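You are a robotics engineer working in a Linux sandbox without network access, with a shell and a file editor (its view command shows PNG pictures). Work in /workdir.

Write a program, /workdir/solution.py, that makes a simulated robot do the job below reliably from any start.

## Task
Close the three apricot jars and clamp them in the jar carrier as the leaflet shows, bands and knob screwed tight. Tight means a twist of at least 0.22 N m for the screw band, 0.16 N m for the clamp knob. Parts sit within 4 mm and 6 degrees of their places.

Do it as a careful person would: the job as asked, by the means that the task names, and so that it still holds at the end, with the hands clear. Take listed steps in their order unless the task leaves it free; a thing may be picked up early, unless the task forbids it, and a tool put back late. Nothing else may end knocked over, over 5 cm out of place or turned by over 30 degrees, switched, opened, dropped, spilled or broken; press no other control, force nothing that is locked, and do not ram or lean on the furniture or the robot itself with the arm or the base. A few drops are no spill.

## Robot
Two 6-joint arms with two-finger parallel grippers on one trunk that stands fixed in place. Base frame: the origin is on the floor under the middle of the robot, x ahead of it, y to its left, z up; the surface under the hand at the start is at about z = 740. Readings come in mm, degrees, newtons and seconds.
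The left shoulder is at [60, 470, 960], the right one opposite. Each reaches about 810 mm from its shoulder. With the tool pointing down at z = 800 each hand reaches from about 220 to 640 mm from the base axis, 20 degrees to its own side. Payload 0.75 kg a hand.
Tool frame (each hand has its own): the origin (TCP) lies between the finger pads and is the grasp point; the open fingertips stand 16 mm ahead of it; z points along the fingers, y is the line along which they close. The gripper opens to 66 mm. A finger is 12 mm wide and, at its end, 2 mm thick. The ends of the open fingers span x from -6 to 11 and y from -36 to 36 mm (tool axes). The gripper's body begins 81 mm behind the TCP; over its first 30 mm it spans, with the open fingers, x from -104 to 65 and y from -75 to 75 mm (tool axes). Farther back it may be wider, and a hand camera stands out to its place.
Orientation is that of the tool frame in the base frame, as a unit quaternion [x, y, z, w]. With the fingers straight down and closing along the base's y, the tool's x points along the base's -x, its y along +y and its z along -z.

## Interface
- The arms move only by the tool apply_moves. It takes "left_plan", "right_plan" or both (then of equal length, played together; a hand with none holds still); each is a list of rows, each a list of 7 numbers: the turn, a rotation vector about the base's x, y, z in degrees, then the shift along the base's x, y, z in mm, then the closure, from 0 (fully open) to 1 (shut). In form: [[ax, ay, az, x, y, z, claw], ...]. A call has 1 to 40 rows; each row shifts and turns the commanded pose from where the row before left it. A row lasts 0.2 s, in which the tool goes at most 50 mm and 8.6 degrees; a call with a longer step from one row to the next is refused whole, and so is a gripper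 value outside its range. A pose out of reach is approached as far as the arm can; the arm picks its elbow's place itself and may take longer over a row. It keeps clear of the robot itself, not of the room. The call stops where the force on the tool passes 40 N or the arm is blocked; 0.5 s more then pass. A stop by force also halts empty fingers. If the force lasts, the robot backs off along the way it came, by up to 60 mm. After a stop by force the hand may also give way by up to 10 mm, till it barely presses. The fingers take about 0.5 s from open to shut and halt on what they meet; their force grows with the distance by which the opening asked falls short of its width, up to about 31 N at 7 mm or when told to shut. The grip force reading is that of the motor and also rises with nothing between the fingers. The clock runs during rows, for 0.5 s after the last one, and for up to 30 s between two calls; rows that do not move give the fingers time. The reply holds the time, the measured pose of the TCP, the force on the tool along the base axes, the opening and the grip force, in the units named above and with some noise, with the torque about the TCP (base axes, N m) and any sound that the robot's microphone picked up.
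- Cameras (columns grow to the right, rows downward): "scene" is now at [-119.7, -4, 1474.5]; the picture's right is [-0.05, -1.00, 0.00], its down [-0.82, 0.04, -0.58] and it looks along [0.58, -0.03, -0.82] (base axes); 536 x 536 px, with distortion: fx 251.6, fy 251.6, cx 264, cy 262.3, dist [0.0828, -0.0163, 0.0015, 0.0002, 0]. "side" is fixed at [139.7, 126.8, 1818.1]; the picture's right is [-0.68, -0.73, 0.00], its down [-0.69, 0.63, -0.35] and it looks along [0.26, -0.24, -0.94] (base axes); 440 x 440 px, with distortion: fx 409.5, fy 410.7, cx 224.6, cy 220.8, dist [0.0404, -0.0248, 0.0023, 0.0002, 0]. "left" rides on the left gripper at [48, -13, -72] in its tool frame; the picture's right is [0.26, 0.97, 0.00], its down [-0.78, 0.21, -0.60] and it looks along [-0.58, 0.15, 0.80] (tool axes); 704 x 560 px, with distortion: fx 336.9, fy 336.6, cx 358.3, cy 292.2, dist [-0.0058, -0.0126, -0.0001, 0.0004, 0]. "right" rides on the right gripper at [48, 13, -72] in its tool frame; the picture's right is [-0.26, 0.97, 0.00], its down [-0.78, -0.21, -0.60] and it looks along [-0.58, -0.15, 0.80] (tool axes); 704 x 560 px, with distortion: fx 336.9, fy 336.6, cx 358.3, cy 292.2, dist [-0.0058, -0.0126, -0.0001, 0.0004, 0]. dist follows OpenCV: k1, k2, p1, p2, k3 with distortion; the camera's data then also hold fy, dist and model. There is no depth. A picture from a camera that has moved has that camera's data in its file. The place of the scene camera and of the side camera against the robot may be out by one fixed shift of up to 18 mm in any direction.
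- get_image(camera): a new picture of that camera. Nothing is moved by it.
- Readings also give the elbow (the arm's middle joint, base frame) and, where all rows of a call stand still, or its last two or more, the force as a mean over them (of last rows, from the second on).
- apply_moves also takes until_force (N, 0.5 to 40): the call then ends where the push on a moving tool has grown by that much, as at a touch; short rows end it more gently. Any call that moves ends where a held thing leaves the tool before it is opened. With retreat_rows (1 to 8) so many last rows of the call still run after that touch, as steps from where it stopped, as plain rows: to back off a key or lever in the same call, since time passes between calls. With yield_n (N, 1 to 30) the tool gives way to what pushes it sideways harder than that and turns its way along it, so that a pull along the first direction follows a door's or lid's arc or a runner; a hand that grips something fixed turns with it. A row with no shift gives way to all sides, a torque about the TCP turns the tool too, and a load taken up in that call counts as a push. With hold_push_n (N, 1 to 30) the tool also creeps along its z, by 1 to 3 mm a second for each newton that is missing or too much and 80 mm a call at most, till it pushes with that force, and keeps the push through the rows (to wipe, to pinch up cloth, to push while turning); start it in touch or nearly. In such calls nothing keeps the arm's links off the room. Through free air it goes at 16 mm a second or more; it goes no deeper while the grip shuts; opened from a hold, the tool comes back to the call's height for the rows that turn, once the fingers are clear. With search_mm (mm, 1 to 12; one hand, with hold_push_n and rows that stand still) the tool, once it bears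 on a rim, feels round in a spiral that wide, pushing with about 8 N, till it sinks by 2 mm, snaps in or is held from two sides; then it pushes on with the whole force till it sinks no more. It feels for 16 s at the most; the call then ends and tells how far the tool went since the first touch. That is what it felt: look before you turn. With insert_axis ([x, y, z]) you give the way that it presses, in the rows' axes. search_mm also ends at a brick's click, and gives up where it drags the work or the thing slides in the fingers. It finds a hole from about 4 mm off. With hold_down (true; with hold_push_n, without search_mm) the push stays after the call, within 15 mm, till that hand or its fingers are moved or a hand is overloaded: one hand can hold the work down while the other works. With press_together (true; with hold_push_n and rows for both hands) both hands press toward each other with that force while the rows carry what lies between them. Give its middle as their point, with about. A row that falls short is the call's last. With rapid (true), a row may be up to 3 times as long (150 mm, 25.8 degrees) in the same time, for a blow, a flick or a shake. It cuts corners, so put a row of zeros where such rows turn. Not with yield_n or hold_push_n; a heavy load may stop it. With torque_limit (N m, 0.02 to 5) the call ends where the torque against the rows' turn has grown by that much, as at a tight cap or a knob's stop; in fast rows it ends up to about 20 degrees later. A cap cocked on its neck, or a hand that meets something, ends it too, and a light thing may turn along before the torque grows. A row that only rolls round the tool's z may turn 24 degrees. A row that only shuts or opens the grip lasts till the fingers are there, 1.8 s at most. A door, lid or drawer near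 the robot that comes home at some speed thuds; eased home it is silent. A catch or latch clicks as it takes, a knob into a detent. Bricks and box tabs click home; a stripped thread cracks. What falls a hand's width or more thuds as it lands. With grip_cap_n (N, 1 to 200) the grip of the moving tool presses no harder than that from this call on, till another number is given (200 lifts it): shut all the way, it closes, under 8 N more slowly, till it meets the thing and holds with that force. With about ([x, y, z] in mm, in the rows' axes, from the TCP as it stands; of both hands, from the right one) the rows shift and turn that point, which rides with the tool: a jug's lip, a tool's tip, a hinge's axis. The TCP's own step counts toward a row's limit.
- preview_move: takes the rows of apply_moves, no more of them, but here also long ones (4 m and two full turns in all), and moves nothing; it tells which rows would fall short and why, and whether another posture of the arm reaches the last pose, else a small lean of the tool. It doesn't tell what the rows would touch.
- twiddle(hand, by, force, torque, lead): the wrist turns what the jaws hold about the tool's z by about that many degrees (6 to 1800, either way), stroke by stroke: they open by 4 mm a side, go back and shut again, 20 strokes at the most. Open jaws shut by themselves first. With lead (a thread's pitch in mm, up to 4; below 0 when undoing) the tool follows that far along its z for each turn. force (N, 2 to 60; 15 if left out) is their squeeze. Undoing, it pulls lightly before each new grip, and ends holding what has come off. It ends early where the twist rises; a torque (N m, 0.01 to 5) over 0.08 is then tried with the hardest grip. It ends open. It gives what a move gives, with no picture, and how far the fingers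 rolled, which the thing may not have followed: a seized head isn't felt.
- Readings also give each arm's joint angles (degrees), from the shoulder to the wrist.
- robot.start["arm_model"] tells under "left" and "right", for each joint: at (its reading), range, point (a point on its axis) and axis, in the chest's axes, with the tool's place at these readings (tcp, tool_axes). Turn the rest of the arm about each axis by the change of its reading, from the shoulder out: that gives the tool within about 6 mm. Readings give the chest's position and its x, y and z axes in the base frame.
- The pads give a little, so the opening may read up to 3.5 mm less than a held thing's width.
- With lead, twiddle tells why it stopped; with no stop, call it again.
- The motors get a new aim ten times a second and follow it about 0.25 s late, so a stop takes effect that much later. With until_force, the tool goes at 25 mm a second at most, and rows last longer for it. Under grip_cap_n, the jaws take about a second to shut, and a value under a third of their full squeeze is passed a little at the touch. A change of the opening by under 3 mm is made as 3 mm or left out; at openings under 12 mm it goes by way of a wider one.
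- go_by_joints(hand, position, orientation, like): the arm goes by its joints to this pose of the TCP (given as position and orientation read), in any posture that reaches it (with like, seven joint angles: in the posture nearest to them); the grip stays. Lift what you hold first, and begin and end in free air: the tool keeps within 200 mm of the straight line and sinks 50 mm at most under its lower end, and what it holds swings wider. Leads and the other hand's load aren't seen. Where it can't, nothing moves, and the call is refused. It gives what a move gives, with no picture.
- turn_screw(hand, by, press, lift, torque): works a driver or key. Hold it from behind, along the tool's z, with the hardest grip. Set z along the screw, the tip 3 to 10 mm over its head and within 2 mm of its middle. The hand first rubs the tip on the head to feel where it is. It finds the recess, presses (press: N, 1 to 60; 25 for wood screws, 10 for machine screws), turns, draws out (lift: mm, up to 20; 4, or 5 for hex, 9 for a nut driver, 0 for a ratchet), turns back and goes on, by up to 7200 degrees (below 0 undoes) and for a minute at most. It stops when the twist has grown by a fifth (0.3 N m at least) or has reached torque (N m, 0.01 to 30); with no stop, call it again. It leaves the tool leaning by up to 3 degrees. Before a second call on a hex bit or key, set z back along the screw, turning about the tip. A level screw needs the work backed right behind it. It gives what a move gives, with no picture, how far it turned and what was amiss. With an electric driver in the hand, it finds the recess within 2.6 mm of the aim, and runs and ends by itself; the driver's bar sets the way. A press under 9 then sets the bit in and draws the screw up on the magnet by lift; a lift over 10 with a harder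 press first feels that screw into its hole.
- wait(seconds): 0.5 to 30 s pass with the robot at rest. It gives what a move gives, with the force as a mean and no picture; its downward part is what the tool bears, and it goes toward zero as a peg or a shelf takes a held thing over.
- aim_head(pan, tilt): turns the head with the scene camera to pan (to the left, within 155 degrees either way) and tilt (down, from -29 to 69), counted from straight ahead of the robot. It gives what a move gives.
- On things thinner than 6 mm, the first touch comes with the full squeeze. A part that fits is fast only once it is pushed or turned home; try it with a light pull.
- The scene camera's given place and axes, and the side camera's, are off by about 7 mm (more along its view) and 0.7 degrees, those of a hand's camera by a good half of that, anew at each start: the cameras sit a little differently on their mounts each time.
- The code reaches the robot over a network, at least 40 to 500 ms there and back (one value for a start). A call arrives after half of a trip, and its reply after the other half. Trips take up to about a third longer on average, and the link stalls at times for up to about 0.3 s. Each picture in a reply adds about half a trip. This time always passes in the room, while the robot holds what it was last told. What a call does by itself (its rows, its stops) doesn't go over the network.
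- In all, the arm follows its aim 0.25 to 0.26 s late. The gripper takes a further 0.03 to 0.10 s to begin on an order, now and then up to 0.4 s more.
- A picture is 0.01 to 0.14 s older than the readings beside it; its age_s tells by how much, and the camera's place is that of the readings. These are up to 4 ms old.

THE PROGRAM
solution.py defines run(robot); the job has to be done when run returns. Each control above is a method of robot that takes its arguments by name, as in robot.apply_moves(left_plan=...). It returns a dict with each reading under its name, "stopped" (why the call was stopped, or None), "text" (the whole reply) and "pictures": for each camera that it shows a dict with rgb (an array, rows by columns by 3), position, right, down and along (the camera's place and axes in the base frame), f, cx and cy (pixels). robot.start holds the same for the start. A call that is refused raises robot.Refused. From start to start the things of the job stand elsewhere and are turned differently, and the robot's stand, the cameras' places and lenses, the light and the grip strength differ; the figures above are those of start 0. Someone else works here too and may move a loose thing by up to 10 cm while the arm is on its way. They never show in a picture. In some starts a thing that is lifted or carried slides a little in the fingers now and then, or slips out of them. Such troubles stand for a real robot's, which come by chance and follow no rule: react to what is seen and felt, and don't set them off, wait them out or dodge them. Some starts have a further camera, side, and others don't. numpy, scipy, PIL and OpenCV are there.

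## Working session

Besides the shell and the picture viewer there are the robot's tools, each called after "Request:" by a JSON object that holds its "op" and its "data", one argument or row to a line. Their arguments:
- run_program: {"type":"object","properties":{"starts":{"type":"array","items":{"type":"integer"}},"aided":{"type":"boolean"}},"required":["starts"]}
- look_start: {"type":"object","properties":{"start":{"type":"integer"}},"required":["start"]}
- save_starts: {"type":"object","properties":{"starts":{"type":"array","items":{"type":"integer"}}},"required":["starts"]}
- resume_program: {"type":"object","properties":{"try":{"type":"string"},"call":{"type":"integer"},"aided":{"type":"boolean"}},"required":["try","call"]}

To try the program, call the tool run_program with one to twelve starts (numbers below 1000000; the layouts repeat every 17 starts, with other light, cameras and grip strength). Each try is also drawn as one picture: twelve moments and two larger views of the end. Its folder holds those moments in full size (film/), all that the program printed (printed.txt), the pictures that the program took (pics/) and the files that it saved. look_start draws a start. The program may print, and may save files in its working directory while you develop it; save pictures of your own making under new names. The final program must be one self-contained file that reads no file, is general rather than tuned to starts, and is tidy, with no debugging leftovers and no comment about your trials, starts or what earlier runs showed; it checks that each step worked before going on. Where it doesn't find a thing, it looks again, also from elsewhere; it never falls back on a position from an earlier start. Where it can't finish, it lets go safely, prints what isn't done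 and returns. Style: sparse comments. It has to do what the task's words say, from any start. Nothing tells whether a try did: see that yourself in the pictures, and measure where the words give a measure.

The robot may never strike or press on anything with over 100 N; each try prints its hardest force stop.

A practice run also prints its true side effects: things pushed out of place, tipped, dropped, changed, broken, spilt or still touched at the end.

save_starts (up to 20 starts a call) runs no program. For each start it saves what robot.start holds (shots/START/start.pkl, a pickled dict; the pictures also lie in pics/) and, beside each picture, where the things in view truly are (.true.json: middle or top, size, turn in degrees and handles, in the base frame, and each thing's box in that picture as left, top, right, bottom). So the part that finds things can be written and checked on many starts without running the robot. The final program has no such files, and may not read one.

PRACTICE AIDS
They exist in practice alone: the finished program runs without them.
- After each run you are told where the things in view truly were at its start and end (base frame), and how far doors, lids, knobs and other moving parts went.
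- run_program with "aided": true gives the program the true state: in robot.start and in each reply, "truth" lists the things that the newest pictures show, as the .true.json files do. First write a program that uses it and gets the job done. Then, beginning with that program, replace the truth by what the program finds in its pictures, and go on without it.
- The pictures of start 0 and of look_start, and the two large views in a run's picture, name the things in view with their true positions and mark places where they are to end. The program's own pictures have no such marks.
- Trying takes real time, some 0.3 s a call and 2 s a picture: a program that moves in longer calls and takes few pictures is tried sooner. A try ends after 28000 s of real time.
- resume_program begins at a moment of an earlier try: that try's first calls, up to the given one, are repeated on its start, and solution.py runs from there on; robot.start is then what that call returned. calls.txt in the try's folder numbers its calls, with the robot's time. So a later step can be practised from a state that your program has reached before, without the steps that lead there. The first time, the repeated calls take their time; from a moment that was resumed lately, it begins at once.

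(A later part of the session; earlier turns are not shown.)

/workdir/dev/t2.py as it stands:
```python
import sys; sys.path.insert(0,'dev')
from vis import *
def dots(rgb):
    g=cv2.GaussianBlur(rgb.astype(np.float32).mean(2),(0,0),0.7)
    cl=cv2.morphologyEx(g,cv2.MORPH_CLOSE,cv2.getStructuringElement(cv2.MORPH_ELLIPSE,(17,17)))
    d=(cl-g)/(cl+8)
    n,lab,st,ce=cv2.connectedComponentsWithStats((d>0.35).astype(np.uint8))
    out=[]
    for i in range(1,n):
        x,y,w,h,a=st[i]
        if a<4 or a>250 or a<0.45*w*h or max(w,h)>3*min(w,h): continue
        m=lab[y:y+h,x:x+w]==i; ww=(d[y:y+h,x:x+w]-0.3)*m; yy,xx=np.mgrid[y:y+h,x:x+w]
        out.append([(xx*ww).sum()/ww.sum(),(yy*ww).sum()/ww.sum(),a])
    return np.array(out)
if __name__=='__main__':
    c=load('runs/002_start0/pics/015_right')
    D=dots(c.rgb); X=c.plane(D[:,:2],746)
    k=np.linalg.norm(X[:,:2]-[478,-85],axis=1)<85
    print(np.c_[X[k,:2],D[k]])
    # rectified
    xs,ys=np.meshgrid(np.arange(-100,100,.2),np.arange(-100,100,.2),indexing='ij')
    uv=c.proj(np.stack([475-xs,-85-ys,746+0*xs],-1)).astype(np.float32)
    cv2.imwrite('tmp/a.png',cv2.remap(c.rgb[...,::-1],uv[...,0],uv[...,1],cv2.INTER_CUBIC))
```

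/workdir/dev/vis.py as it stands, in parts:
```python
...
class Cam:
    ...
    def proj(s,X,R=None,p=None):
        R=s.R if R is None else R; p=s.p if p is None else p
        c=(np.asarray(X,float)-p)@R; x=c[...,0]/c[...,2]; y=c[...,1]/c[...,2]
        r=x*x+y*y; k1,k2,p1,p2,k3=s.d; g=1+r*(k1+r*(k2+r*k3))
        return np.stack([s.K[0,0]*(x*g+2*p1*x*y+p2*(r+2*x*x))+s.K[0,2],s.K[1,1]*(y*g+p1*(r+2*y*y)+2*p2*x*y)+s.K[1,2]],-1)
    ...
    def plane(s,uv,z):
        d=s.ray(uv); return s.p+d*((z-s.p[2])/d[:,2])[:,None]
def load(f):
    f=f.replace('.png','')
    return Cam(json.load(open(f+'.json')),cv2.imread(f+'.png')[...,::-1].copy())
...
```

Request:
{"op": "run_program", "data": {
  "starts": [2,12,9],
  "aided": true
}}

```text
start 2: the program ran to its end; ended at 136 s after 93 calls; force stops 0; side effects: none; picture: runs/003_start2/film.png
truly, at the start (base frame, mm): jar carrier middle [322.0, -8.0, 806.0], turned -107.0 degrees; apricot jar middle [558.0, 253.0, 785.0], turned -51.0 degrees; sealing lid middle [456.0, -439.0, 746.0], turned 53.0 degrees; apricot jar middle [416.0, 312.0, 785.0], turned -140.0 degrees; sealing lid middle [655.0, -175.0, 746.0], turned -157.0 degrees; apricot jar middle [520.0, 368.0, 785.0], turned -161.0 degrees; sealing lid middle [302.0, -317.0, 746.0], turned -44.0 degrees; clamp star middle [592.0, 21.0, 748.0], turned 115.0 degrees; screw band middle [539.0, -178.0, 750.0], turned 121.0 degrees; screw band middle [724.0, -322.0, 750.0], turned 127.0 degrees; screw band middle [457.0, -276.0, 750.0], turned -89.0 degrees; clamp knob middle [661.0, -418.0, 754.0], turned -81.0 degrees
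truly, at the end (base frame, mm): jar carrier middle [322.0, -8.0, 806.0], turned -107.0 degrees; apricot jar middle [558.0, 253.0, 785.0], turned -51.0 degrees; sealing lid middle [456.0, -439.0, 746.0], turned 53.0 degrees; apricot jar middle [416.0, 312.0, 785.0], turned -140.0 degrees; sealing lid middle [655.0, -175.0, 746.0], turned -157.0 degrees; apricot jar middle [520.0, 368.0, 785.0], turned -161.0 degrees; sealing lid middle [302.0, -317.0, 746.0], turned -44.0 degrees; clamp star middle [592.0, 21.0, 748.0], turned 115.0 degrees; screw band middle [539.0, -178.0, 750.0], turned 121.0 degrees; screw band middle [724.0, -322.0, 750.0], turned 127.0 degrees; screw band middle [457.0, -276.0, 750.0], turned -89.0 degrees; clamp knob middle [661.0, -418.0, 754.0], turned -81.0 degrees
, 0.18, 0.01] q [61.2, 29.3, 0.0, 70.9, -0.7, 80.6, 13.4] None 94.2 []
left go [244.18  62.85 926.95] err [-1.18  0.95  4.85] [-0.38  1.25 -0.19] F [3.6, -11.6, -0.7] [0.17, 0.17, 0.12] q [71.8, 12.8, 0.0, 100.4, -16.7, 55.3, -8.7] None 96.8 []
left go [343.02  14.69 950.23] err [-0.12 -0.19  5.07] [ 0.37 -1.77  0.07] F [-10.8, 16.1, -4.2] [-0.15, -0.2, 0.03] q [56.2, 41.9, 0.0, 46.1, 5.2, 94.4, 8.5] None 99.7 []
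left go [243.55  30.62 967.74] err [ 0.35 -1.72 -8.14] [ 1.04  1.41 -0.52] F [4.4, -13.5, -0.5] [0.22, 0.03, 0.04] q [71.7, 17.5, 0.0, 87.1, -11.5, 64.4, -12.6] None 102.3 []
left go [272.19   6.35 955.62] err [-2.29  0.75  7.58] [-1.12  1.24  0.17] F [-3.8, 11.7, -3.0] [-0.21, 0.03, -0.04] q [68.8, 31.5, 0.0, 63.0, -8.3, 85.2, -60.6] None 105.0 []
left go [233.61  55.54 947.59] err [ 2.89 -1.64 -4.89] [ 2.69  0.11 -0.36] F [5.2, -12.1, -0.1] [0.26, 0.03, -0.09] q [63.4, 17.1, 0.0, 90.3, 8.9, 67.2, 43.6] None 109.4 []
left go [318.04  35.15 936.58] err [-3.54  1.25  5.12] [-0.63  2.06  0.73] F [-8.6, 13.5, -2.3] [-0.09, 0.06, 0.05] q [57.8, 34.8, 0.0, 61.4, 4.6, 88.5, -22.1] None 112.5 []
left go [355.01  61.46 916.87] err [0.69 1.94 0.73] [-0.41  0.13  0.13] F [-5.6, 8.1, -0.8] [0.16, 0.21, 0.01] q [52.0, 39.9, 0.0, 57.4, 5.0, 92.4, -50.9] None 114.5 []
left go [348.19  41.53 928.11] err [  3.21   0.07 -12.11] [ 1.38  0.75 -0.14] F [10.7, -13.0, -0.1] [0.29, 0.07, -0.04] q [52.9, 31.7, 0.0, 72.0, 7.8, 71.4, -62.3] None 116.5 []
left go [346.92  79.83 970.39] err [ 0.28 -5.43  3.21] [ 0.32 -1.28 -0.51] F [8.4, -11.7, -0.5] [-0.1, -0.29, -0.02] q [50.6, 21.1, 0.0, 78.3, 8.8, 72.6, -27.5] None 118.9 []
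left go [221.47   3.52 964.39] err [-1.17  3.78  8.21] [ 1.11 -1.34 -0.42] F [-4.6, 16.9, -4.4] [-0.23, 0.01, -0.03] q [73.7, 36.5, 0.0, 53.2, -7.0, 101.0, 54.2] None 122.0 []
left go [391.88  57.64 958.66] err [-1.78  2.26 -0.16] [1.1  1.61 0.16] F [-10.6, 11.3, -2.3] [-0.06, -0.23, 0.04] q [47.0, 30.8, 0.0, 65.7, 11.2, 77.2, -90.3] None 126.4 []
left go [264.28  68.21 923.93] err [ 2.72 -2.01 -4.33] [ 2.24  0.34 -0.29] F [7.6, -10.8, -0.9] [0.14, 0.2, -0.02] q [59.3, 15.0, 0.0, 98.9, 9.9, 53.9, 10.5] None 130.2 []
left go [311.22  57.96 957.61] err [-2.02  2.04  6.69] [-0.59 -0.04  0.47] F [-7.4, 9.7, -2.3] [-0.09, -0.26, 0.07] q [53.6, 22.0, 0.0, 78.9, 12.8, 74.9, -7.5] None 132.3 []
left go [ 300  420 1020] err [ 0.6 -4.5  3.8] [ 0.   -0.46 -0.34] F [6.8, -1.8, 1.3] [-0.18, -0.26, -0.01] q [12.8, -21.1, 0.0, 118.3, -0.1, 82.4, 12.4] None 135.4 []

start 12: the program ran to its end; ended at 151 s after 93 calls; force stops 0; side effects: none; picture: runs/003_start12/film.png
truly, at the start (base frame, mm): jar carrier middle [454.0, -11.0, 806.0], turned -87.0 degrees; apricot jar middle [409.0, 164.0, 785.0], turned 122.0 degrees; sealing lid middle [425.0, -349.0, 746.0], turned 48.0 degrees; apricot jar middle [399.0, 316.0, 785.0], turned -79.0 degrees; sealing lid middle [512.0, -163.0, 746.0], turned 47.0 degrees; apricot jar middle [469.0, 400.0, 785.0], turned 171.0 degrees; sealing lid middle [364.0, -169.0, 746.0], turned -64.0 degrees; clamp star middle [581.0, 237.0, 748.0], turned 103.0 degrees; screw band middle [671.0, -348.0, 750.0], turned -25.0 degrees; screw band middle [469.0, -248.0, 750.0], turned -111.0 degrees; screw band middle [582.0, -321.0, 750.0], turned 153.0 degrees; clamp knob middle [587.0, -238.0, 754.0], turned -166.0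 degrees
truly, at the end (base frame, mm): jar carrier middle [454.0, -11.0, 806.0], turned -87.0 degrees; apricot jar middle [409.0, 164.0, 785.0], turned 122.0 degrees; sealing lid middle [425.0, -349.0, 746.0], turned 48.0 degrees; apricot jar middle [399.0, 316.0, 785.0], turned -79.0 degrees; sealing lid middle [512.0, -163.0, 746.0], turned 47.0 degrees; apricot jar middle [469.0, 400.0, 785.0], turned 171.0 degrees; sealing lid middle [364.0, -169.0, 746.0], turned -64.0 degrees; clamp star middle [581.0, 237.0, 748.0], turned 103.0 degrees; screw band middle [671.0, -348.0, 750.0], turned -25.0 degrees; screw band middle [469.0, -248.0, 750.0], turned -111.0 degrees; screw band middle [582.0, -321.0, 750.0], turned 153.0 degrees; clamp knob middle [587.0, -238.0, 754.0], turned -166.0 degrees
[-0.13, -0.25, 0.07] q [45.4, 43.7, 0.0, 43.7, 10.1, 85.1, 37.3] None 104.6 []
left go [334.9   57.59 925.99] err [-1.1  -0.79 -8.69] [ 0.24  1.18 -0.07] F [7.3, -11.1, -0.1] [0.2, 0.21, 0.08] q [57.7, 20.2, 0.0, 91.9, -4.0, 51.0, 27.6] None 107.3 []
left go [431.82  21.45 954.66] err [-1.12  0.65  5.74] [ 0.48 -1.28 -0.04] F [-11.5, 12.5, -3.9] [-0.15, -0.28, 0.05] q [48.5, 36.0, 0.0, 57.1, 5.9, 70.4, 43.9] None 110.2 []
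left go [346.24  90.44 940.39] err [ 2.96 -0.34 -2.39] [0.28 1.39 0.3 ] F [8.9, -10.9, 0.5] [0.19, 0.23, 0.08] q [55.5, 15.7, 0.0, 94.7, -8.3, 53.1, 16.8] None 113.4 []
left go [361.54   6.86 930.49] err [-2.54  1.44  4.11] [-0.2  -0.67 -0.45] F [-6.2, 12.2, -2.1] [-0.33, 0.0, -0.08] q [62.1, 31.2, 0.0, 71.0, -15.6, 64.1, 35.8] None 116.0 []
left go [359.84  28.87 966.61] err [  1.36  -1.07 -12.31] [0.83 1.21 0.39] F [0.3, -0.7, -5.2] [-0.21, -0.23, -0.03] q [57.8, 30.4, 0.0, 66.8, -5.7, 73.0, 0.5] None 118.8 []
left go [444.64  91.09 935.25] err [ 0.16  0.51 15.05] [-2.02  0.69  0.28] F [-12.8, 11.1, -3.0] [-0.09, -0.27, 0.07] q [41.2, 37.2, 0.0, 55.7, 9.0, 84.2, -54.0] None 121.7 []
left go [357.23  74.64 918.17] err [ 0.37 -0.84 -8.37] [ 1.92  0.52 -0.32] F [9.5, -12.5, -0.8] [0.13, 0.21, 0.01] q [53.6, 29.7, 0.0, 76.1, -1.5, 72.4, 25.7] None 125.5 []
left go [402.97  -8.13 949.63] err [0.03 1.13 6.07] [ 1.85 -1.31  0.54] F [-11.0, 14.5, -3.8] [-0.13, -0.22, 0.03] q [52.1, 41.7, 0.0, 47.3, 6.6, 78.6, 95.7] None 129.5 []
left go [337.49  46.51 927.56] err [-0.09 -0.31 -7.66] [0.85 1.97 0.46] F [9.6, -15.6, 0.3] [0.06, 0.18, 0.04] q [60.8, 35.6, 0.0, 64.7, -10.3, 83.7, 34.1] None 133.5 []
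left go [364.87  33.25 936.4 ] err [-2.37  0.85 -4.2 ] [ 0.53  1.65 -0.39] F [3.7, -6.6, -3.7] [0.3, 0.08, 0.04] q [58.9, 34.7, 0.0, 63.7, -10.0, 78.0, -15.5] None 136.7 []
left go [364.91   4.9  973.27] err [ 2.89 -1.   13.43] [ 1.22 -1.92  0.27] F [-9.8, 15.4, -5.4] [-0.17, -0.21, -0.05] q [60.6, 39.0, 0.0, 46.2, -11.5, 88.1, 55.0] None 140.4 []
left go [434.92 123.35 946.57] err [ 1.08 -1.85 -1.17] [-0.45  1.2   0.59] F [7.0, -6.3, 1.7] [0.01, -0.17, 0.03] q [38.0, 29.1, 0.0, 71.3, 12.8, 74.7, -28.9] None 144.0 []
left go [474.81  98.5  946.25] err [-2.31  0.7   0.55] [ 0.01  0.32 -0.33] F [-16.3, 11.3, -4.3] [-0.12, -0.29, 0.07] q [37.2, 42.3, 0.0, 47.8, 13.2, 88.0, -29.3] None 146.4 []
left go [ 300  420 1020] err [ 5.3 -2.4  6.2] [ 0.46 -0.34 -0.46] F [6.8, -1.2, 1.1] [-0.12, -0.22, 0.0] q [12.4, -20.2, 0.0, 117.1, -0.4, 82.9, 11.9] None 150.0 []

start 9: the program ran to its end; ended at 136 s after 93 calls; force stops 0; side effects: none; picture: runs/003_start9/film.png
truly, at the start (base frame, mm): jar carrier middle [411.0, -68.0, 806.0], turned -27.0 degrees; apricot jar middle [353.0, 124.0, 785.0], turned -165.0 degrees; sealing lid middle [350.0, -298.0, 746.0], turned 171.0 degrees; apricot jar middle [479.0, 254.0, 785.0], turned -126.0 degrees; sealing lid middle [607.0, -121.0, 746.0], turned -73.0 degrees; apricot jar middle [636.0, 367.0, 785.0], turned -74.0 degrees; sealing lid middle [693.0, -230.0, 746.0], turned -155.0 degrees; clamp star middle [662.0, 127.0, 748.0], turned 89.0 degrees; screw band middle [623.0, -334.0, 750.0], turned -109.0 degrees; screw band middle [515.0, -360.0, 750.0], turned -29.0 degrees; screw band middle [626.0, -455.0, 750.0], turned 89.0 degrees; clamp knob middle [506.0, -228.0, 754.0], turned -112.0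 degrees
truly, at the end (base frame, mm): jar carrier middle [411.0, -68.0, 806.0], turned -27.0 degrees; apricot jar middle [353.0, 124.0, 785.0], turned -165.0 degrees; sealing lid middle [350.0, -298.0, 746.0], turned 171.0 degrees; apricot jar middle [479.0, 254.0, 785.0], turned -126.0 degrees; sealing lid middle [607.0, -121.0, 746.0], turned -73.0 degrees; apricot jar middle [636.0, 367.0, 785.0], turned -74.0 degrees; sealing lid middle [693.0, -230.0, 746.0], turned -155.0 degrees; clamp star middle [662.0, 127.0, 748.0], turned 89.0 degrees; screw band middle [623.0, -334.0, 750.0], turned -109.0 degrees; screw band middle [515.0, -360.0, 750.0], turned -29.0 degrees; screw band middle [626.0, -455.0, 750.0], turned 89.0 degrees; clamp knob middle [506.0, -228.0, 754.0], turned -112.0 degrees
[-0.12, -0.27, 0.05] q [46.6, 46.7, 0.0, 32.8, 11.7, 93.2, -23.2] None 98.9 []
left go [347.61   3.57 923.93] err [ -0.71  -0.17 -11.43] [ 1.45  0.4  -0.14] F [11.6, -15.2, -0.8] [0.2, 0.22, -0.04] q [55.4, 32.4, 0.0, 72.5, 9.4, 62.0, 12.5] None 101.1 []
left go [367.2   37.62 931.65] err [-1.6  -2.02  1.75] [-0.5   1.92 -0.62] F [9.9, -13.6, -0.7] [0.18, 0.2, 0.0] q [54.4, 25.4, 0.0, 80.5, 1.4, 56.7, -36.5] None 104.0 []
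left go [300.    13.05 925.99] err [3.7  1.45 0.81] [ 1.57 -1.49  0.46] F [6.3, -13.4, -0.9] [-0.24, -0.01, -0.01] q [64.2, 23.3, 0.0, 85.3, -7.5, 54.6, 29.3] None 106.8 []
left go [392.45 -33.35 954.66] err [-0.15  0.55  6.54] [ 0.01 -1.04  0.53] F [-12.8, 16.8, -4.0] [-0.16, -0.26, 0.0] q [54.6, 42.1, 0.0, 46.3, 6.1, 75.0, 44.9] None 109.3 []
left go [314.82  44.48 940.39] err [-2.12 -0.78 -8.09] [0.72 1.83 0.08] F [7.8, -13.4, -1.2] [0.19, 0.2, 0.08] q [61.9, 19.5, 0.0, 89.9, -7.8, 54.5, 16.5] None 111.9 []
left go [321.01 -40.26 930.49] err [-2.31  4.46  4.21] [-0.23 -1.1  -0.58] F [-6.7, 16.0, -2.1] [-0.26, 0.02, -0.04] q [67.9, 34.9, 0.0, 64.7, -15.6, 66.4, 34.7] None 114.0 []
left go [321.7  -18.19 966.61] err [ 2.1  -5.11  2.49] [-0.08  0.53  0.53] F [-8.5, 15.5, -4.8] [-0.17, -0.21, -0.01] q [63.8, 35.2, 0.0, 56.1, -5.6, 78.0, 0.0] None 116.2 []
left go [412.72  34.5  935.25] err [0.38 2.8  3.15] [-0.43  0.83 -0.07] F [-12.1, 14.6, -3.3] [-0.18, -0.17, 0.02] q [48.0, 43.9, 0.0, 45.9, 7.9, 88.3, -53.3] None 118.7 []
left go [324.04  27.59 918.17] err [ 1.46 -2.39 -9.57] [ 1.95  0.19 -0.4 ] F [7.0, -12.3, -2.5] [-0.19, 0.0, 0.0] q [59.8, 34.4, 0.0, 68.3, -1.5, 75.3, 25.5] None 122.0 []
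left go [301.38   1.76 927.56] err [-2.48 -0.86 10.04] [-0.88 -0.43 -0.22] F [-6.4, 16.5, -3.4] [-0.3, 0.0, -0.09] q [67.4, 37.4, 0.0, 58.1, -11.7, 85.6, 33.8] None 123.8 []
left go [327.17 -14.38 936.4 ] err [ 0.43  4.58 -1.8 ] [0.31 0.59 0.14] F [-6.9, 16.6, -1.9] [0.18, -0.02, 0.05] q [64.7, 38.7, 0.0, 56.3, -10.7, 80.7, -15.6] None 126.5 []
left go [324.15 -42.57 973.27] err [ 3.65 -2.93  0.23] [ 0.92 -0.99  0.2 ] F [-8.9, 22.1, -5.8] [-0.27, -0.07, -0.09] q [66.1, 47.5, 0.0, 32.8, -10.4, 93.1, 53.2] None 129.7 []
left go [406.55  67.63 946.57] err [-0.35  0.37 -4.27] [0.18 1.58 0.57] F [-2.7, 2.0, -2.4] [-0.22, -0.17, 0.07] q [44.7, 33.5, 0.0, 64.2, 12.5, 77.8, -27.8] None 132.8 []
left go [ 300  420 1020] err [ 1.5 -1.3 10.1] [ 0.34 -0.46 -1.03] F [7.9, -1.4, 3.4] [-0.17, -0.22, 0.02] q [12.4, -21.2, 0.0, 117.2, -0.5, 83.6, 11.4] None 135.8 []
```

```bash
cd /workdir; ls runs
```

```text
002_start0
003_start12
003_start2
003_start9
```

```bash
cd /workdir; cat > dev/t3.py <<'E'
import sys; sys.path.insert(0,'dev')
from vis import *
from t2 import dots
from scipy.spatial import cKDTree
def pattern(Rw=52,r1=10,r2=20):
    w=[[0,0]]+[[r1*np.cos(a),r1*np.sin(a)] for a in np.radians(np.arange(0,360,60))]+[[r2*np.cos(a),r2*np.sin(a)] for a in np.radians(np.arange(0,360,30))]
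    return np.vstack([np.array(w)+[Rw*np.cos(a),Rw*np.sin(a)] for a in np.radians([90,210,330])])
def r2(a): return np.array([[np.cos(a),-np.sin(a)],[np.sin(a),np.cos(a)]])
def pnp(c,C,yaw,z=745):
    D=dots(c.rgb)
    if len(D)<10: return
    X=c.plane(D[:,:2],z)[:,:2]; k=np.linalg.norm(X-C,axis=1)<120; D=D[k];X=X[k]
    if len(D)<10: return
    P0=pattern()@r2(np.radians(yaw)).T
    best=(0,)
    for s in np.arange(.9,1.11,.02):
        for a in np.radians(np.arange(-8,8.1,1.5)):
            P=s*P0@r2(a).T
            d=(X[:,None]-P[None]-C).reshape(-1,2); d=d[np.abs(d).max(1)<45]
            t=cKDTree(d); n=t.query_ball_point(d,2.0,return_length=True)
            if n.max()>best[0]: best=(n.max(),P+C+d[n.argmax()])
    dd,ii=cKDTree(X).query(best[1]); k=dd<3
    W=np.c_[P0+C,np.full(57,z)]
    x=np.zeros(6)
    for it in range(4):
        f=lambda x:(c.proj(W[k],Rot.from_rotvec(x[:3]/57.3).as_matrix()@c.R,c.p+x[3:])-D[ii[k],:2]).ravel()
        x=least_squares(f,x,loss='soft_l1',f_scale=.3).x
        e=f(x)
        dd,ii=cKDTree(D[:,:2]).query(c.proj(W,Rot.from_rotvec(x[:3]/57.3).as_matrix()@c.R,c.p+x[3:])); k=dd<(3,2,1,.7)[it]
    return x,np.where(k)[0],D[ii[k],:2],np.sqrt((dd[k]**2).mean())
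if __name__=='__main__':
  for run in sys.argv[1:]:
    L=pickle.load(open(run+'/log.pkl','rb')); out=[]
    t=L[0][2]['truth'][0]; assert t['name']=='jar carrier'
    for n,k,r in L:
        if n!='get_image': last=r; continue
        h=k['camera']
        if h not in('left','right'): continue
        c=Cam(r['pictures'][h]); o=pnp(c,np.array(t['centre'][:2]),t['yaw'])
        if o is None or len(o[1])<25: continue
        x,i,uv,e=o; q=np.array(last[h+'_joint angles'])
        if run==sys.argv[1]: print(h[0],x,len(i),'%.2f'%e,q)
        pic={k:v for k,v in r['pictures'][h].items() if k!='rgb'}
        out.append((h,pic,q,last[h+'_position'],last[h+'_orientation'],last[h+'_contact_force'],last[h+'_moment'],i,uv,x))
    pickle.dump((t,out),open(run+'/pnp.pkl','wb'))
E
python3 dev/t3.py runs/003_start2 runs/003_start12 runs/003_start9
```

```text
r [ 0.44  1.69 -1.36  4.93 -2.71 -3.43] 56 0.10 [66.4 21.2  0.  83.7 -6.9 81.6 -4.3]
r [ 0.38  1.69 -0.75  2.59 -6.13 -1.37] 57 0.09 [56.  43.5  0.  49.1 10.5 92.  85.2]
r [ 0.76  2.08 -1.44  4.37 -0.07 -4.31] 48 0.09 [ 54.8  13.2   0.   98.9  -0.8  52.5 -64.2]
r [ 0.82  2.18 -1.24  4.38 -0.43 -4.45] 50 0.10 [ 55.   13.1   0.   91.   -2.5  62.4 -62.2]
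r [ 0.63  1.79 -0.98  5.08 -2.5  -2.87] 57 0.10 [56.4 26.3  0.  71.2  7.9 85.1 -8.3]
r [ 0.46  1.84 -1.13  5.2  -1.91 -3.85] 57 0.07 [ 65.8  33.5   0.   62.5  -9.   94.  -28.2]
r [ 0.84  1.85 -1.15  4.91 -2.25 -3.32] 54 0.11 [ 55.9  21.1   0.   80.2   3.1  72.4 -14.3]
r [ 0.94  2.   -1.29  4.02  0.85 -4.1 ] 48 0.18 [ 46.3  17.9   0.   92.5   8.8  62.4 -77.8]
r [ 0.44  1.74 -1.22  4.91 -4.26 -2.12] 55 0.12 [61.4 25.   0.  80.4  6.3 74.9 41.1]
r [ 0.85  1.75 -1.23  4.85 -2.53 -2.81] 54 0.09 [51.8 23.5  0.  82.5 10.6 67.6 -3.2]
r [ 0.72  1.84 -1.04  3.58 -1.12 -5.03] 50 0.09 [ 57.9  40.2   0.   53.6  -4.3  90.3 -56.2]
r [ 0.75  1.77 -1.34  5.07 -1.53 -3.64] 53 0.12 [ 54.   14.2   0.   93.2   4.5  72.7 -18.9]
r [ 0.43  2.02 -1.41  5.69 -3.27 -2.92] 57 0.13 [ 76.1  16.1   0.   87.7 -18.1  67.2  -3.7]
r [ 0.71  1.9  -1.39  4.32 -1.02 -3.66] 54 0.12 [ 58.8  15.1   0.   96.3   4.7  57.7 -31.5]
r [ 0.57  1.91 -1.05  4.66 -1.24 -4.55] 53 0.08 [ 62.3  31.3   0.   62.2  -7.9  90.4 -44.4]
r [ 0.48  2.17 -1.19  4.57 -0.54 -3.72] 54 0.10 [ 61.4  25.    0.   77.7   0.3  72.9 -51.4]
r [ 0.26  1.66 -0.64  6.44 -4.67 -1.84] 57 0.09 [ 62.2  43.3   0.   42.6   2.3 114.9  24. ]
r [ 1.06  1.91 -1.24  3.68  1.04 -5.19] 43 0.15 [ 39.6  26.7   0.   81.1   7.5  73.1 -95.6]
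r [ 0.85  1.72 -1.19  4.66 -2.36 -3.96] 50 0.09 [ 55.9  27.8   0.   72.9  -1.8  79.7 -20. ]
r [ 0.49  1.79 -1.15  5.15 -3.13 -2.71] 55 0.09 [62.7 26.7  0.  72.8  0.4 84.1  5.8]
r [ 0.61  1.76 -1.54  4.66 -1.61 -3.73] 54 0.09 [ 61.6  17.9   0.   93.8  -6.6  62.4 -18.6]
r [ 0.89  1.87 -1.15  4.61 -0.29 -4.83] 50 0.10 [ 48.6  31.5   0.   68.8   2.1  87.  -56.2]
l [-2.22  2.45  2.79  1.39  4.09  4.47] 57 0.10 [56.9 40.4  0.  48.   2.  92.9 17.4]
l [-1.9   2.74  3.36  1.59  2.6   6.39] 53 0.13 [60.7 27.6  0.  71.4  7.8 83.6 34.8]
l [-3.13  2.05  3.35  0.34  4.95  0.77] 55 0.16 [ 47.5  29.4   0.   65.6  10.7  87.7 -51.5]
l [-3.08  2.63  4.17  0.35  4.5   0.29] 53 0.12 [ 54.3  12.7   0.   97.1  11.9  54.7 -58.4]
l [-2.5   2.7   3.89 -0.66  2.86  1.6 ] 57 0.16 [ 59.9  12.4   0.   92.5   4.   64.2 -19.8]
l [-2.73  2.54  4.06 -0.92  3.03  1.18] 55 0.15 [ 55.8  10.3   0.   97.2  10.6  59.2 -25.9]
l [-3.06  2.38  4.03 -0.4   3.99 -0.19] 53 0.16 [ 52.8  15.5   0.   91.8   8.1  66.3 -51.6]
l [-3.31  2.3   3.24  2.34  5.81 -0.79] 47 0.11 [ 49.9  42.4   0.   52.3   0.2  88.6 -81.1]
l [-2.    2.51  3.52  0.37  2.01  4.35] 56 0.10 [61.2 29.3  0.  70.9 -0.7 80.6 13.4]
l [-2.27  2.82  4.14 -1.61  3.64 -0.39] 52 0.12 [ 71.8  12.8   0.  100.4 -16.7  55.3  -8.7]
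l [-2.25  2.47  2.77  2.12  4.25  4.31] 57 0.09 [56.2 41.9  0.  46.1  5.2 94.4  8.5]
l [-2.29  3.04  3.67 -0.19  3.87  0.56] 52 0.10 [ 71.7  17.5   0.   87.1 -11.5  64.4 -12.6]
l [-2.64  3.2   3.04  3.32  4.31 -0.83] 57 0.07 [ 68.8  31.5   0.   63.   -8.3  85.2 -60.6]
l [-1.77  2.88  3.92  0.69  1.1   6.  ] 51 0.12 [63.4 17.1  0.  90.3  8.9 67.2 43.6]
l [-2.45  2.43  3.29  1.79  3.85  2.31] 57 0.10 [ 57.8  34.8   0.   61.4   4.6  88.5 -22.1]
l [-2.99  2.1   3.42  1.81  5.08 -0.01] 54 0.15 [ 52.   39.9   0.   57.4   5.   92.4 -50.9]
l [-3.09  2.47  3.8   1.53  5.    0.57] 54 0.16 [ 52.9  31.7   0.   72.    7.8  71.4 -62.3]
l [-2.89  2.31  3.57 -0.21  4.27  2.04] 56 0.11 [ 50.6  21.1   0.   78.3   8.8  72.6 -27.5]
l [-1.22  2.86  2.82  0.72  0.33  5.46] 47 0.21 [ 73.7  36.5   0.   53.2  -7.  101.   54.2]
l [-3.48  2.48  3.38  1.8   5.83  0.36] 49 0.11 [ 47.   30.8   0.   65.7  11.2  77.2 -90.3]
l [-2.05  2.53  4.45 -0.08  1.4   3.99] 54 0.11 [59.3 15.   0.  98.9  9.9 53.9 10.5]
l [-2.31  2.41  3.67  0.42  2.57  4.06] 56 0.13 [53.6 22.   0.  78.9 12.8 74.9 -7.5]
```

```bash
cd /workdir; cat > dev/t4.py <<'E'
import sys; sys.path.insert(0,'dev')
from vis import *
from t3 import pattern,r2
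def fk(h,q):
    s=-1 if h=='left' else 1; y=-470*s
    P=np.array([[60,y,912],[60,y,960],[119.55,y,1260],[119.55,y,1460],[119.55,y,1560],[119.55,y,1664.7],[119.55,y,1759.75]],float)
    A=np.array([[0,0,s],[0,1,0],[0,1,0],[0,0,s],[0,1,0],[0,0,s]],float); T=np.eye(3)
    for j in range(6):
        R=Rot.from_rotvec(A[j]*np.radians(q[j])).as_matrix()
        P[j+1:]=(P[j+1:]-P[j])@R.T+P[j];A[j+1:]=A[j+1:]@R.T;T=R@T
    return P,A,T
def grav(P,A,T):
    com=np.array([P[1],(P[1]+P[2])/2,(P[2]+P[3])/2,(P[3]+P[4])/2,(P[4]+P[5])/2,P[5]]); m=np.array([0,.8,.32,.41,.12,.7])
    return np.array([sum(m[i]*9.81e-3*A[j]@np.cross(com[i]-P[j],[0,0,-1]) for i in range(j,6)) for j in range(6)])
if __name__=='__main__':
 for run in sys.argv[1:]:
  t,out=pickle.load(open(run+'/pnp.pkl','rb'))
  for h in('right','left'):
    O=[o for o in out if o[0]==h]
    data=[]
    for o in O:
        q=np.delete(o[2],2);P,A,T=fk(h,q); c=Cam(o[1]); x=o[9]
        Rt=Rot.from_rotvec(x[:3]/57.3).as_matrix()@c.R; pt=c.p+x[3:]
        data.append((q,P,A,T,c,x,grav(P,A,T),o))
    def design(mode):
        J=[];Y=[]
        for q,P,A,T,c,x,g,o in data:
            # errors expressed at the tcp
            w=x[:3]; v=x[3:]+np.cross(w/57.3,P[6]-c.p)
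            Jq=np.array([np.r_[A[j],np.cross(A[j],P[6]-P[j])/57.3] for j in range(6)]).T
            Jm=np.array([np.r_[T[:,j],np.cross(T[:,j],P[6]-c.p)/57.3] for j in range(3)]+[np.r_[0,0,0,T[:,j]] for j in range(3)]).T
            Jw=np.array([np.r_[0,0,1,np.cross([0,0,1],P[6]-t['centre'])/57.3]*.3]+[np.r_[0,0,0,np.eye(3)[j]]*.3 for j in range(3)]).T
            cols=[Jq,Jm,Jw]
            if 'g' in mode: cols.append((Jq*g)[:,1:5]*.5)
            if 's' in mode: cols.append((Jq*np.tanh(g/.05))[:,3:4])
            if 'k' in mode: cols.append((Jq*(q-q0)/60))
            if 'f' in mode:
                F=np.array(o[5]);M=np.array(o[6]); tau=np.array([A[j]@(M+np.cross((P[6]-P[j])/1000,F)) for j in range(6)])
                cols.append(Jq*tau/np.array([1,1,1,.2,.2,.1]))
            Wt=np.array([1,1,1,.3,.3,.3])[:,None]
            J.append(np.hstack(cols)*Wt);Y.append(np.r_[w,v]*Wt[:,0])
        return np.vstack(J),np.concatenate(Y)
    q0=np.mean([d[0] for d in data],0)
    for mode in('','g','gs','k','f','gsk','gsf'):
        J,Y=design(mode); lam=.03
        x=np.linalg.solve(J.T@J+lam**2*np.eye(J.shape[1]),J.T@Y); r=(Y-J@x).reshape(-1,6)/[1,1,1,.3,.3,.3]
        print(run[-3:],h[0],'%4s'%mode,r.std(0),'|',x[:6],x[6:12],x[12:16]*.3,x[16:])
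E
python3 dev/t4.py runs/003_start2 runs/003_start12 runs/003_start9
```

```text
rt2 r      [0.05 0.07 0.03 0.29 0.23 0.26] | [-0.82  0.01 -0.08  1.84  0.68 -0.28] [-0.06 -0.25  0.97 -1.36 -2.47  1.83] [ 0.68  0.04 -0.09 -2.34] []
rt2 r    g [0.05 0.07 0.03 0.3  0.23 0.25] | [-0.83  0.08 -0.    1.84  0.67 -0.3 ] [-0.05 -0.25  0.98 -1.36 -2.46  1.85] [ 0.68  0.01 -0.15 -2.24] [-0.01 -0.05  0.03  0.05]
rt2 r   gs [0.05 0.07 0.03 0.29 0.23 0.25] | [-0.83  0.08 -0.01  1.84  0.67 -0.29] [-0.06 -0.25  0.97 -1.36 -2.47  1.85] [ 0.68  0.   -0.16 -2.23] [-0.01 -0.04 -0.38  0.05  0.03]
rt2 r    k [0.05 0.06 0.02 0.28 0.23 0.27] | [-0.82  0.28 -0.22  1.83  0.54 -0.34] [-0.07 -0.26  1.03 -1.22 -2.38  0.78] [ 0.67 -0.38 -0.84 -1.88] [-0.28 -0.11  0.03  0.02  0.16 -0.03]
rt2 r    f [0.05 0.07 0.03 0.29 0.23 0.24] | [-0.82  0.01 -0.07  1.84  0.66 -0.3 ] [-0.06 -0.25  0.99 -1.37 -2.45  1.87] [ 0.69  0.03 -0.11 -2.24] [-0.    0.02 -0.01  0.    0.    0.03]
rt2 r  gsk [0.05 0.07 0.03 0.27 0.21 0.24] | [-0.81  1.68 -0.39  1.83  0.49 -0.36] [-0.07 -0.26  1.03 -1.2  -2.41  0.97] [ 0.66 -0.39 -0.85 -1.38] [-0.39  0.11  0.52  1.3   0.02 -0.28  0.8   0.07  0.32  0.49 -0.03]
rt2 r  gsf [0.05 0.07 0.03 0.29 0.24 0.23] | [-0.83  0.1   0.05  1.84  0.66 -0.3 ] [-0.06 -0.25  0.99 -1.37 -2.44  1.92] [ 0.69 -0.01 -0.19 -2.09] [-0.02 -0.08 -0.25  0.16  0.02 -0.    0.02 -0.01 -0.    0.    0.03]
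rt2 l      [0.1  0.06 0.06 0.24 0.32 0.45] | [-1.37 -0.39  0.18  3.82 -0.31 -0.1 ] [-0.47 -0.27 -1.12  1.84  0.87 -2.08] [ 0.44 -0.53  0.89 -2.11] []
rt2 l    g [0.09 0.06 0.07 0.24 0.31 0.45] | [-1.37 -0.44 -0.68  3.83 -0.34 -0.12] [-0.48 -0.27 -1.14  1.83  0.87 -2.17] [ 0.44 -0.48  0.81 -2.1 ] [ 0.01  0.49 -0.05 -0.37]
rt2 l   gs [0.09 0.06 0.07 0.24 0.31 0.45] | [-1.37 -0.44 -0.68  3.83 -0.34 -0.12] [-0.48 -0.27 -1.14  1.83  0.88 -2.17] [ 0.44 -0.48  0.81 -2.1 ] [ 0.01  0.49  0.04 -0.36 -0.01]
rt2 l    k [0.09 0.06 0.06 0.23 0.32 0.45] | [-1.37 -0.37  0.2   3.82 -0.36 -0.07] [-0.46 -0.27 -1.09  1.88  0.9  -2.49] [ 0.45 -0.54  0.91 -2.21] [-0.06  0.02  0.04  0.04  0.15 -0.01]
rt2 l    f [0.09 0.06 0.06 0.24 0.33 0.43] | [-1.37 -0.44  0.25  3.83 -0.33 -0.14] [-0.48 -0.27 -1.15  1.87  0.87 -2.18] [ 0.44 -0.4   0.66 -2.27] [ 0.01 -0.01  0.01  0.   -0.    0.05]
rt2 l  gsk [0.09 0.06 0.07 0.24 0.31 0.4 ] | [-1.37  1.55 -1.91  3.85 -0.38 -0.16] [-0.47 -0.27 -1.19  1.84  0.85 -2.16] [ 0.44 -0.69  1.18 -1.52] [-0.52  1.12  0.96  0.05 -0.   -0.07  1.34  0.16  0.34  0.28 -0.01]
rt2 l  gsf [0.09 0.06 0.06 0.25 0.31 0.42] | [-1.37 -0.34 -0.63  3.83 -0.37 -0.15] [-0.48 -0.27 -1.17  1.84  0.87 -2.37] [ 0.44 -0.47  0.78 -2.07] [-0.02  0.49 -0.2  -0.5   0.    0.01 -0.01  0.01  0.01 -0.    0.06]
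t12 r      [0.09 0.06 0.03 0.24 0.33 0.31] | [-0.19 -0.11  0.33 -0.65  1.04  1.56] [-0.42 -0.2  -0.54 -3.98  0.98  4.34] [-0.17  1.03  1.22 -1.81] []
t12 r    g [0.09 0.05 0.03 0.23 0.33 0.28] | [-0.18  0.18  0.64 -0.66  1.04  1.6 ] [-0.42 -0.2  -0.57 -4.01  0.95  4.94] [-0.16  0.81  0.97 -1.15] [-0.05 -0.22  0.47  0.91]
t12 r   gs [0.09 0.05 0.03 0.23 0.33 0.28] | [-0.18  0.18  0.63 -0.65  1.04  1.58] [-0.42 -0.2  -0.56 -4.01  0.96  4.94] [-0.16  0.8   0.95 -1.13] [-0.05 -0.21  0.11  0.91  0.02]
t12 r    k [0.08 0.05 0.03 0.22 0.34 0.31] | [-0.18  0.14  0.12 -0.65  1.01  1.5 ] [-0.43 -0.2  -0.47 -3.9   1.06  3.9 ] [-0.16  0.53  0.64 -1.16] [-0.23 -0.18 -0.04 -0.2  -0.11 -0.05]
t12 r    f [0.09 0.06 0.03 0.22 0.34 0.26] | [-0.19 -0.06  0.27 -0.65  1.06  1.57] [-0.42 -0.21 -0.54 -4.05  1.01  4.47] [-0.15  0.89  1.05 -1.56] [-0.    0.02 -0.02  0.02  0.   -0.01]
t12 r  gsk [0.09 0.05 0.03 0.21 0.32 0.27] | [-0.18  2.02 -0.24 -0.66  0.95  1.43] [-0.43 -0.21 -0.4  -3.91  1.11  4.13] [-0.16  0.5   0.6  -0.74] [-0.47  0.2   0.48  1.13 -0.   -0.22  0.79  0.02 -0.07  0.15 -0.05]
t12 r  gsf [0.08 0.05 0.03 0.22 0.33 0.26] | [-0.18  0.05 -0.03 -0.65  1.05  1.49] [-0.42 -0.2  -0.45 -4.07  1.05  5.05] [-0.15  0.7   0.84 -0.96] [-0.02  0.11  0.31  0.91  0.02 -0.    0.02 -0.02 -0.    0.   -0.01]
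t12 l      [0.08 0.05 0.03 0.24 0.22 0.23] | [-0.36 -0.21  0.42  1.23 -0.54  2.11] [-0.47 -0.09  0.23 -3.43 -1.48 -2.26] [-0.69 -0.58  0.81 -1.16] []
t12 l    g [0.07 0.06 0.03 0.24 0.2  0.24] | [-0.36 -0.24 -0.2   1.23 -0.55  2.07] [-0.48 -0.09  0.2  -3.43 -1.48 -1.96] [-0.68 -0.43  0.62 -1.02] [-0.01  0.37  0.4  -0.22]
t12 l   gs [0.07 0.06 0.03 0.24 0.2  0.24] | [-0.36 -0.24 -0.2   1.23 -0.55  2.07] [-0.47 -0.09  0.2  -3.43 -1.48 -1.96] [-0.68 -0.43  0.62 -1.02] [-0.01  0.37  0.54 -0.22 -0.01]
t12 l    k [0.07 0.05 0.03 0.24 0.2  0.23] | [-0.36 -0.35  0.65  1.23 -0.63  2.1 ] [-0.48 -0.09  0.24 -3.4  -1.44 -2.27] [-0.67 -0.2   0.34 -1.21] [ 0.01 -0.13 -0.12 -0.13  0.08  0.01]
t12 l    f [0.07 0.06 0.03 0.21 0.22 0.23] | [-0.36 -0.27  0.54  1.24 -0.62  2.07] [-0.48 -0.08  0.19 -3.44 -1.5  -2.13] [-0.69 -0.43  0.63 -0.95] [-0.02  0.   -0.   -0.    0.   -0.02]
t12 l  gsk [0.07 0.06 0.03 0.23 0.19 0.23] | [-0.36 -0.23  0.29  1.23 -0.67  2.03] [-0.47 -0.09  0.18 -3.45 -1.49 -1.71] [-0.67 -0.28  0.44 -0.81] [-0.03  0.17  0.55  1.14 -0.01  0.06  0.12  0.06 -0.    0.38  0.01]
t12 l  gsf [0.06 0.06 0.02 0.21 0.2  0.23] | [-0.36 -0.32  0.25  1.24 -0.61  2.08] [-0.49 -0.08  0.2  -3.43 -1.47 -1.85] [-0.69 -0.31  0.48 -0.87] [-0.    0.18  0.46 -0.18  0.   -0.02  0.   -0.   -0.01  0.   -0.04]
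rt9 r      [0.06 0.08 0.03 0.25 0.23 0.3 ] | [ 0.06  0.23 -0.02 -0.57  0.59 -2.7 ] [-0.54 -0.61 -1.06 -0.04 -2.23 -5.63] [ 0.02  1.25  1.43 -1.74] []
rt9 r    g [0.06 0.08 0.04 0.25 0.23 0.28] | [ 0.05  0.53 -0.1  -0.56  0.56 -2.64] [-0.52 -0.61 -1.13 -0.07 -2.26 -5.65] [ 0.02  0.93  1.07 -1.25] [-0.05 -0.01 -0.3   0.16]
rt9 r   gs [0.06 0.08 0.04 0.25 0.23 0.28] | [ 0.05  0.53 -0.1  -0.56  0.56 -2.64] [-0.52 -0.61 -1.12 -0.07 -2.25 -5.65] [ 0.02  0.93  1.06 -1.24] [-0.05 -0.   -0.56  0.16  0.02]
rt9 r    k [0.06 0.07 0.03 0.25 0.24 0.27] | [ 0.05  0.58 -0.26 -0.57  0.48 -2.71] [-0.53 -0.62 -1.06  0.04 -2.18 -6.52] [ 0.02  0.42  0.48 -0.97] [-0.23 -0.15  0.08  0.13  0.1  -0.03]
rt9 r    f [0.06 0.07 0.03 0.25 0.23 0.29] | [ 0.05  0.26 -0.01 -0.57  0.57 -2.67] [-0.53 -0.62 -1.1  -0.04 -2.26 -5.67] [ 0.02  1.21  1.39 -1.61] [-0.   -0.02  0.   -0.01 -0.    0.04]
rt9 r  gsk [0.06 0.07 0.03 0.25 0.23 0.27] | [ 0.05  1.58 -0.64 -0.57  0.46 -2.68] [-0.53 -0.61 -1.09  0.05 -2.22 -6.35] [ 0.02  0.39  0.44 -0.63] [-0.27  0.21  0.58  0.41  0.01 -0.23  0.51  0.12  0.4   0.23 -0.02]
rt9 r  gsf [0.06 0.08 0.04 0.25 0.23 0.27] | [ 0.05  0.58 -0.01 -0.56  0.53 -2.64] [-0.53 -0.61 -1.13 -0.06 -2.26 -5.7 ] [ 0.02  0.93  1.07 -1.1 ] [-0.06 -0.04 -0.74  0.11  0.03 -0.   -0.    0.   -0.   -0.    0.06]
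rt9 l      [0.05 0.05 0.03 0.22 0.23 0.2 ] | [ 0.69 -0.03 -0.07 -0.34 -2.09  0.6 ] [-0.43 -0.19 -0.96 -3.05  1.01  3.22] [ 0.51 -1.94  2.88 -2.09] []
rt9 l    g [0.05 0.05 0.03 0.22 0.23 0.19] | [ 0.69 -0.11  0.1  -0.34 -2.07  0.59] [-0.43 -0.2  -0.96 -3.03  1.01  3.43] [ 0.51 -1.87  2.77 -2.09] [ 0.01 -0.07  0.29  0.06]
rt9 l   gs [0.05 0.05 0.03 0.22 0.23 0.19] | [ 0.69 -0.11  0.1  -0.34 -2.07  0.59] [-0.43 -0.2  -0.96 -3.03  1.01  3.43] [ 0.51 -1.87  2.77 -2.09] [ 0.01 -0.07  0.34  0.06 -0.  ]
rt9 l    k [0.05 0.05 0.03 0.23 0.22 0.19] | [ 0.69 -0.2   0.08 -0.34 -2.05  0.59] [-0.43 -0.2  -0.97 -3.11  1.02  3.88] [ 0.51 -1.68  2.48 -2.25] [ 0.15  0.01 -0.04 -0.08  0.01  0.03]
rt9 l    f [0.05 0.05 0.03 0.21 0.24 0.18] | [ 0.69 -0.07  0.01 -0.34 -2.12  0.64] [-0.43 -0.18 -0.92 -3.05  1.05  3.18] [ 0.51 -1.84  2.73 -2.18] [-0.01 -0.    0.   -0.    0.    0.02]
rt9 l  gsk [0.05 0.05 0.04 0.22 0.21 0.2 ] | [ 0.69 -0.48  0.58 -0.34 -2.1   0.64] [-0.43 -0.2  -0.92 -3.1   1.06  4.04] [ 0.51 -1.66  2.45 -2.13] [ 0.07 -0.25  0.15  0.79 -0.    0.17 -0.1  -0.02 -0.06  0.13  0.04]
rt9 l  gsf [0.05 0.05 0.03 0.2  0.23 0.18] | [ 0.69 -0.08  0.32 -0.35 -2.11  0.63] [-0.42 -0.2  -0.94 -3.04  1.04  3.39] [ 0.51 -1.8   2.67 -2.11] [-0.   -0.16  0.38  0.22 -0.   -0.01 -0.    0.   -0.01  0.    0.01]
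```

```bash
cd /workdir; cat > dev/t5.py <<'E'
import sys; sys.path.insert(0,'dev')
from vis import *
import glob
ims=[]
for h in('right','left'):
  row=[]
  for run in('2','12','9'):
    fs=sorted(glob.glob(f'runs/003_start{run}/pics/*_{h}.png'))
    A=np.array([cv2.imread(f) for f in fs]).astype(np.float32)
    m=np.percentile(A,85,axis=0); m=(255*(m/255)**.6).astype(np.uint8)
    for x in range(0,704,50): cv2.line(m,(x,0),(x,559),(0,255,255),1) if x in(250,500) else 0
    cv2.line(m,(0,200),(704,200),(0,255,255),1)
    row.append(m)
  ims.append(np.hstack(row))
cv2.imwrite('tmp/a.png',np.vstack(ims))
E
python3 dev/t5.py
```

```text
(no output)
```

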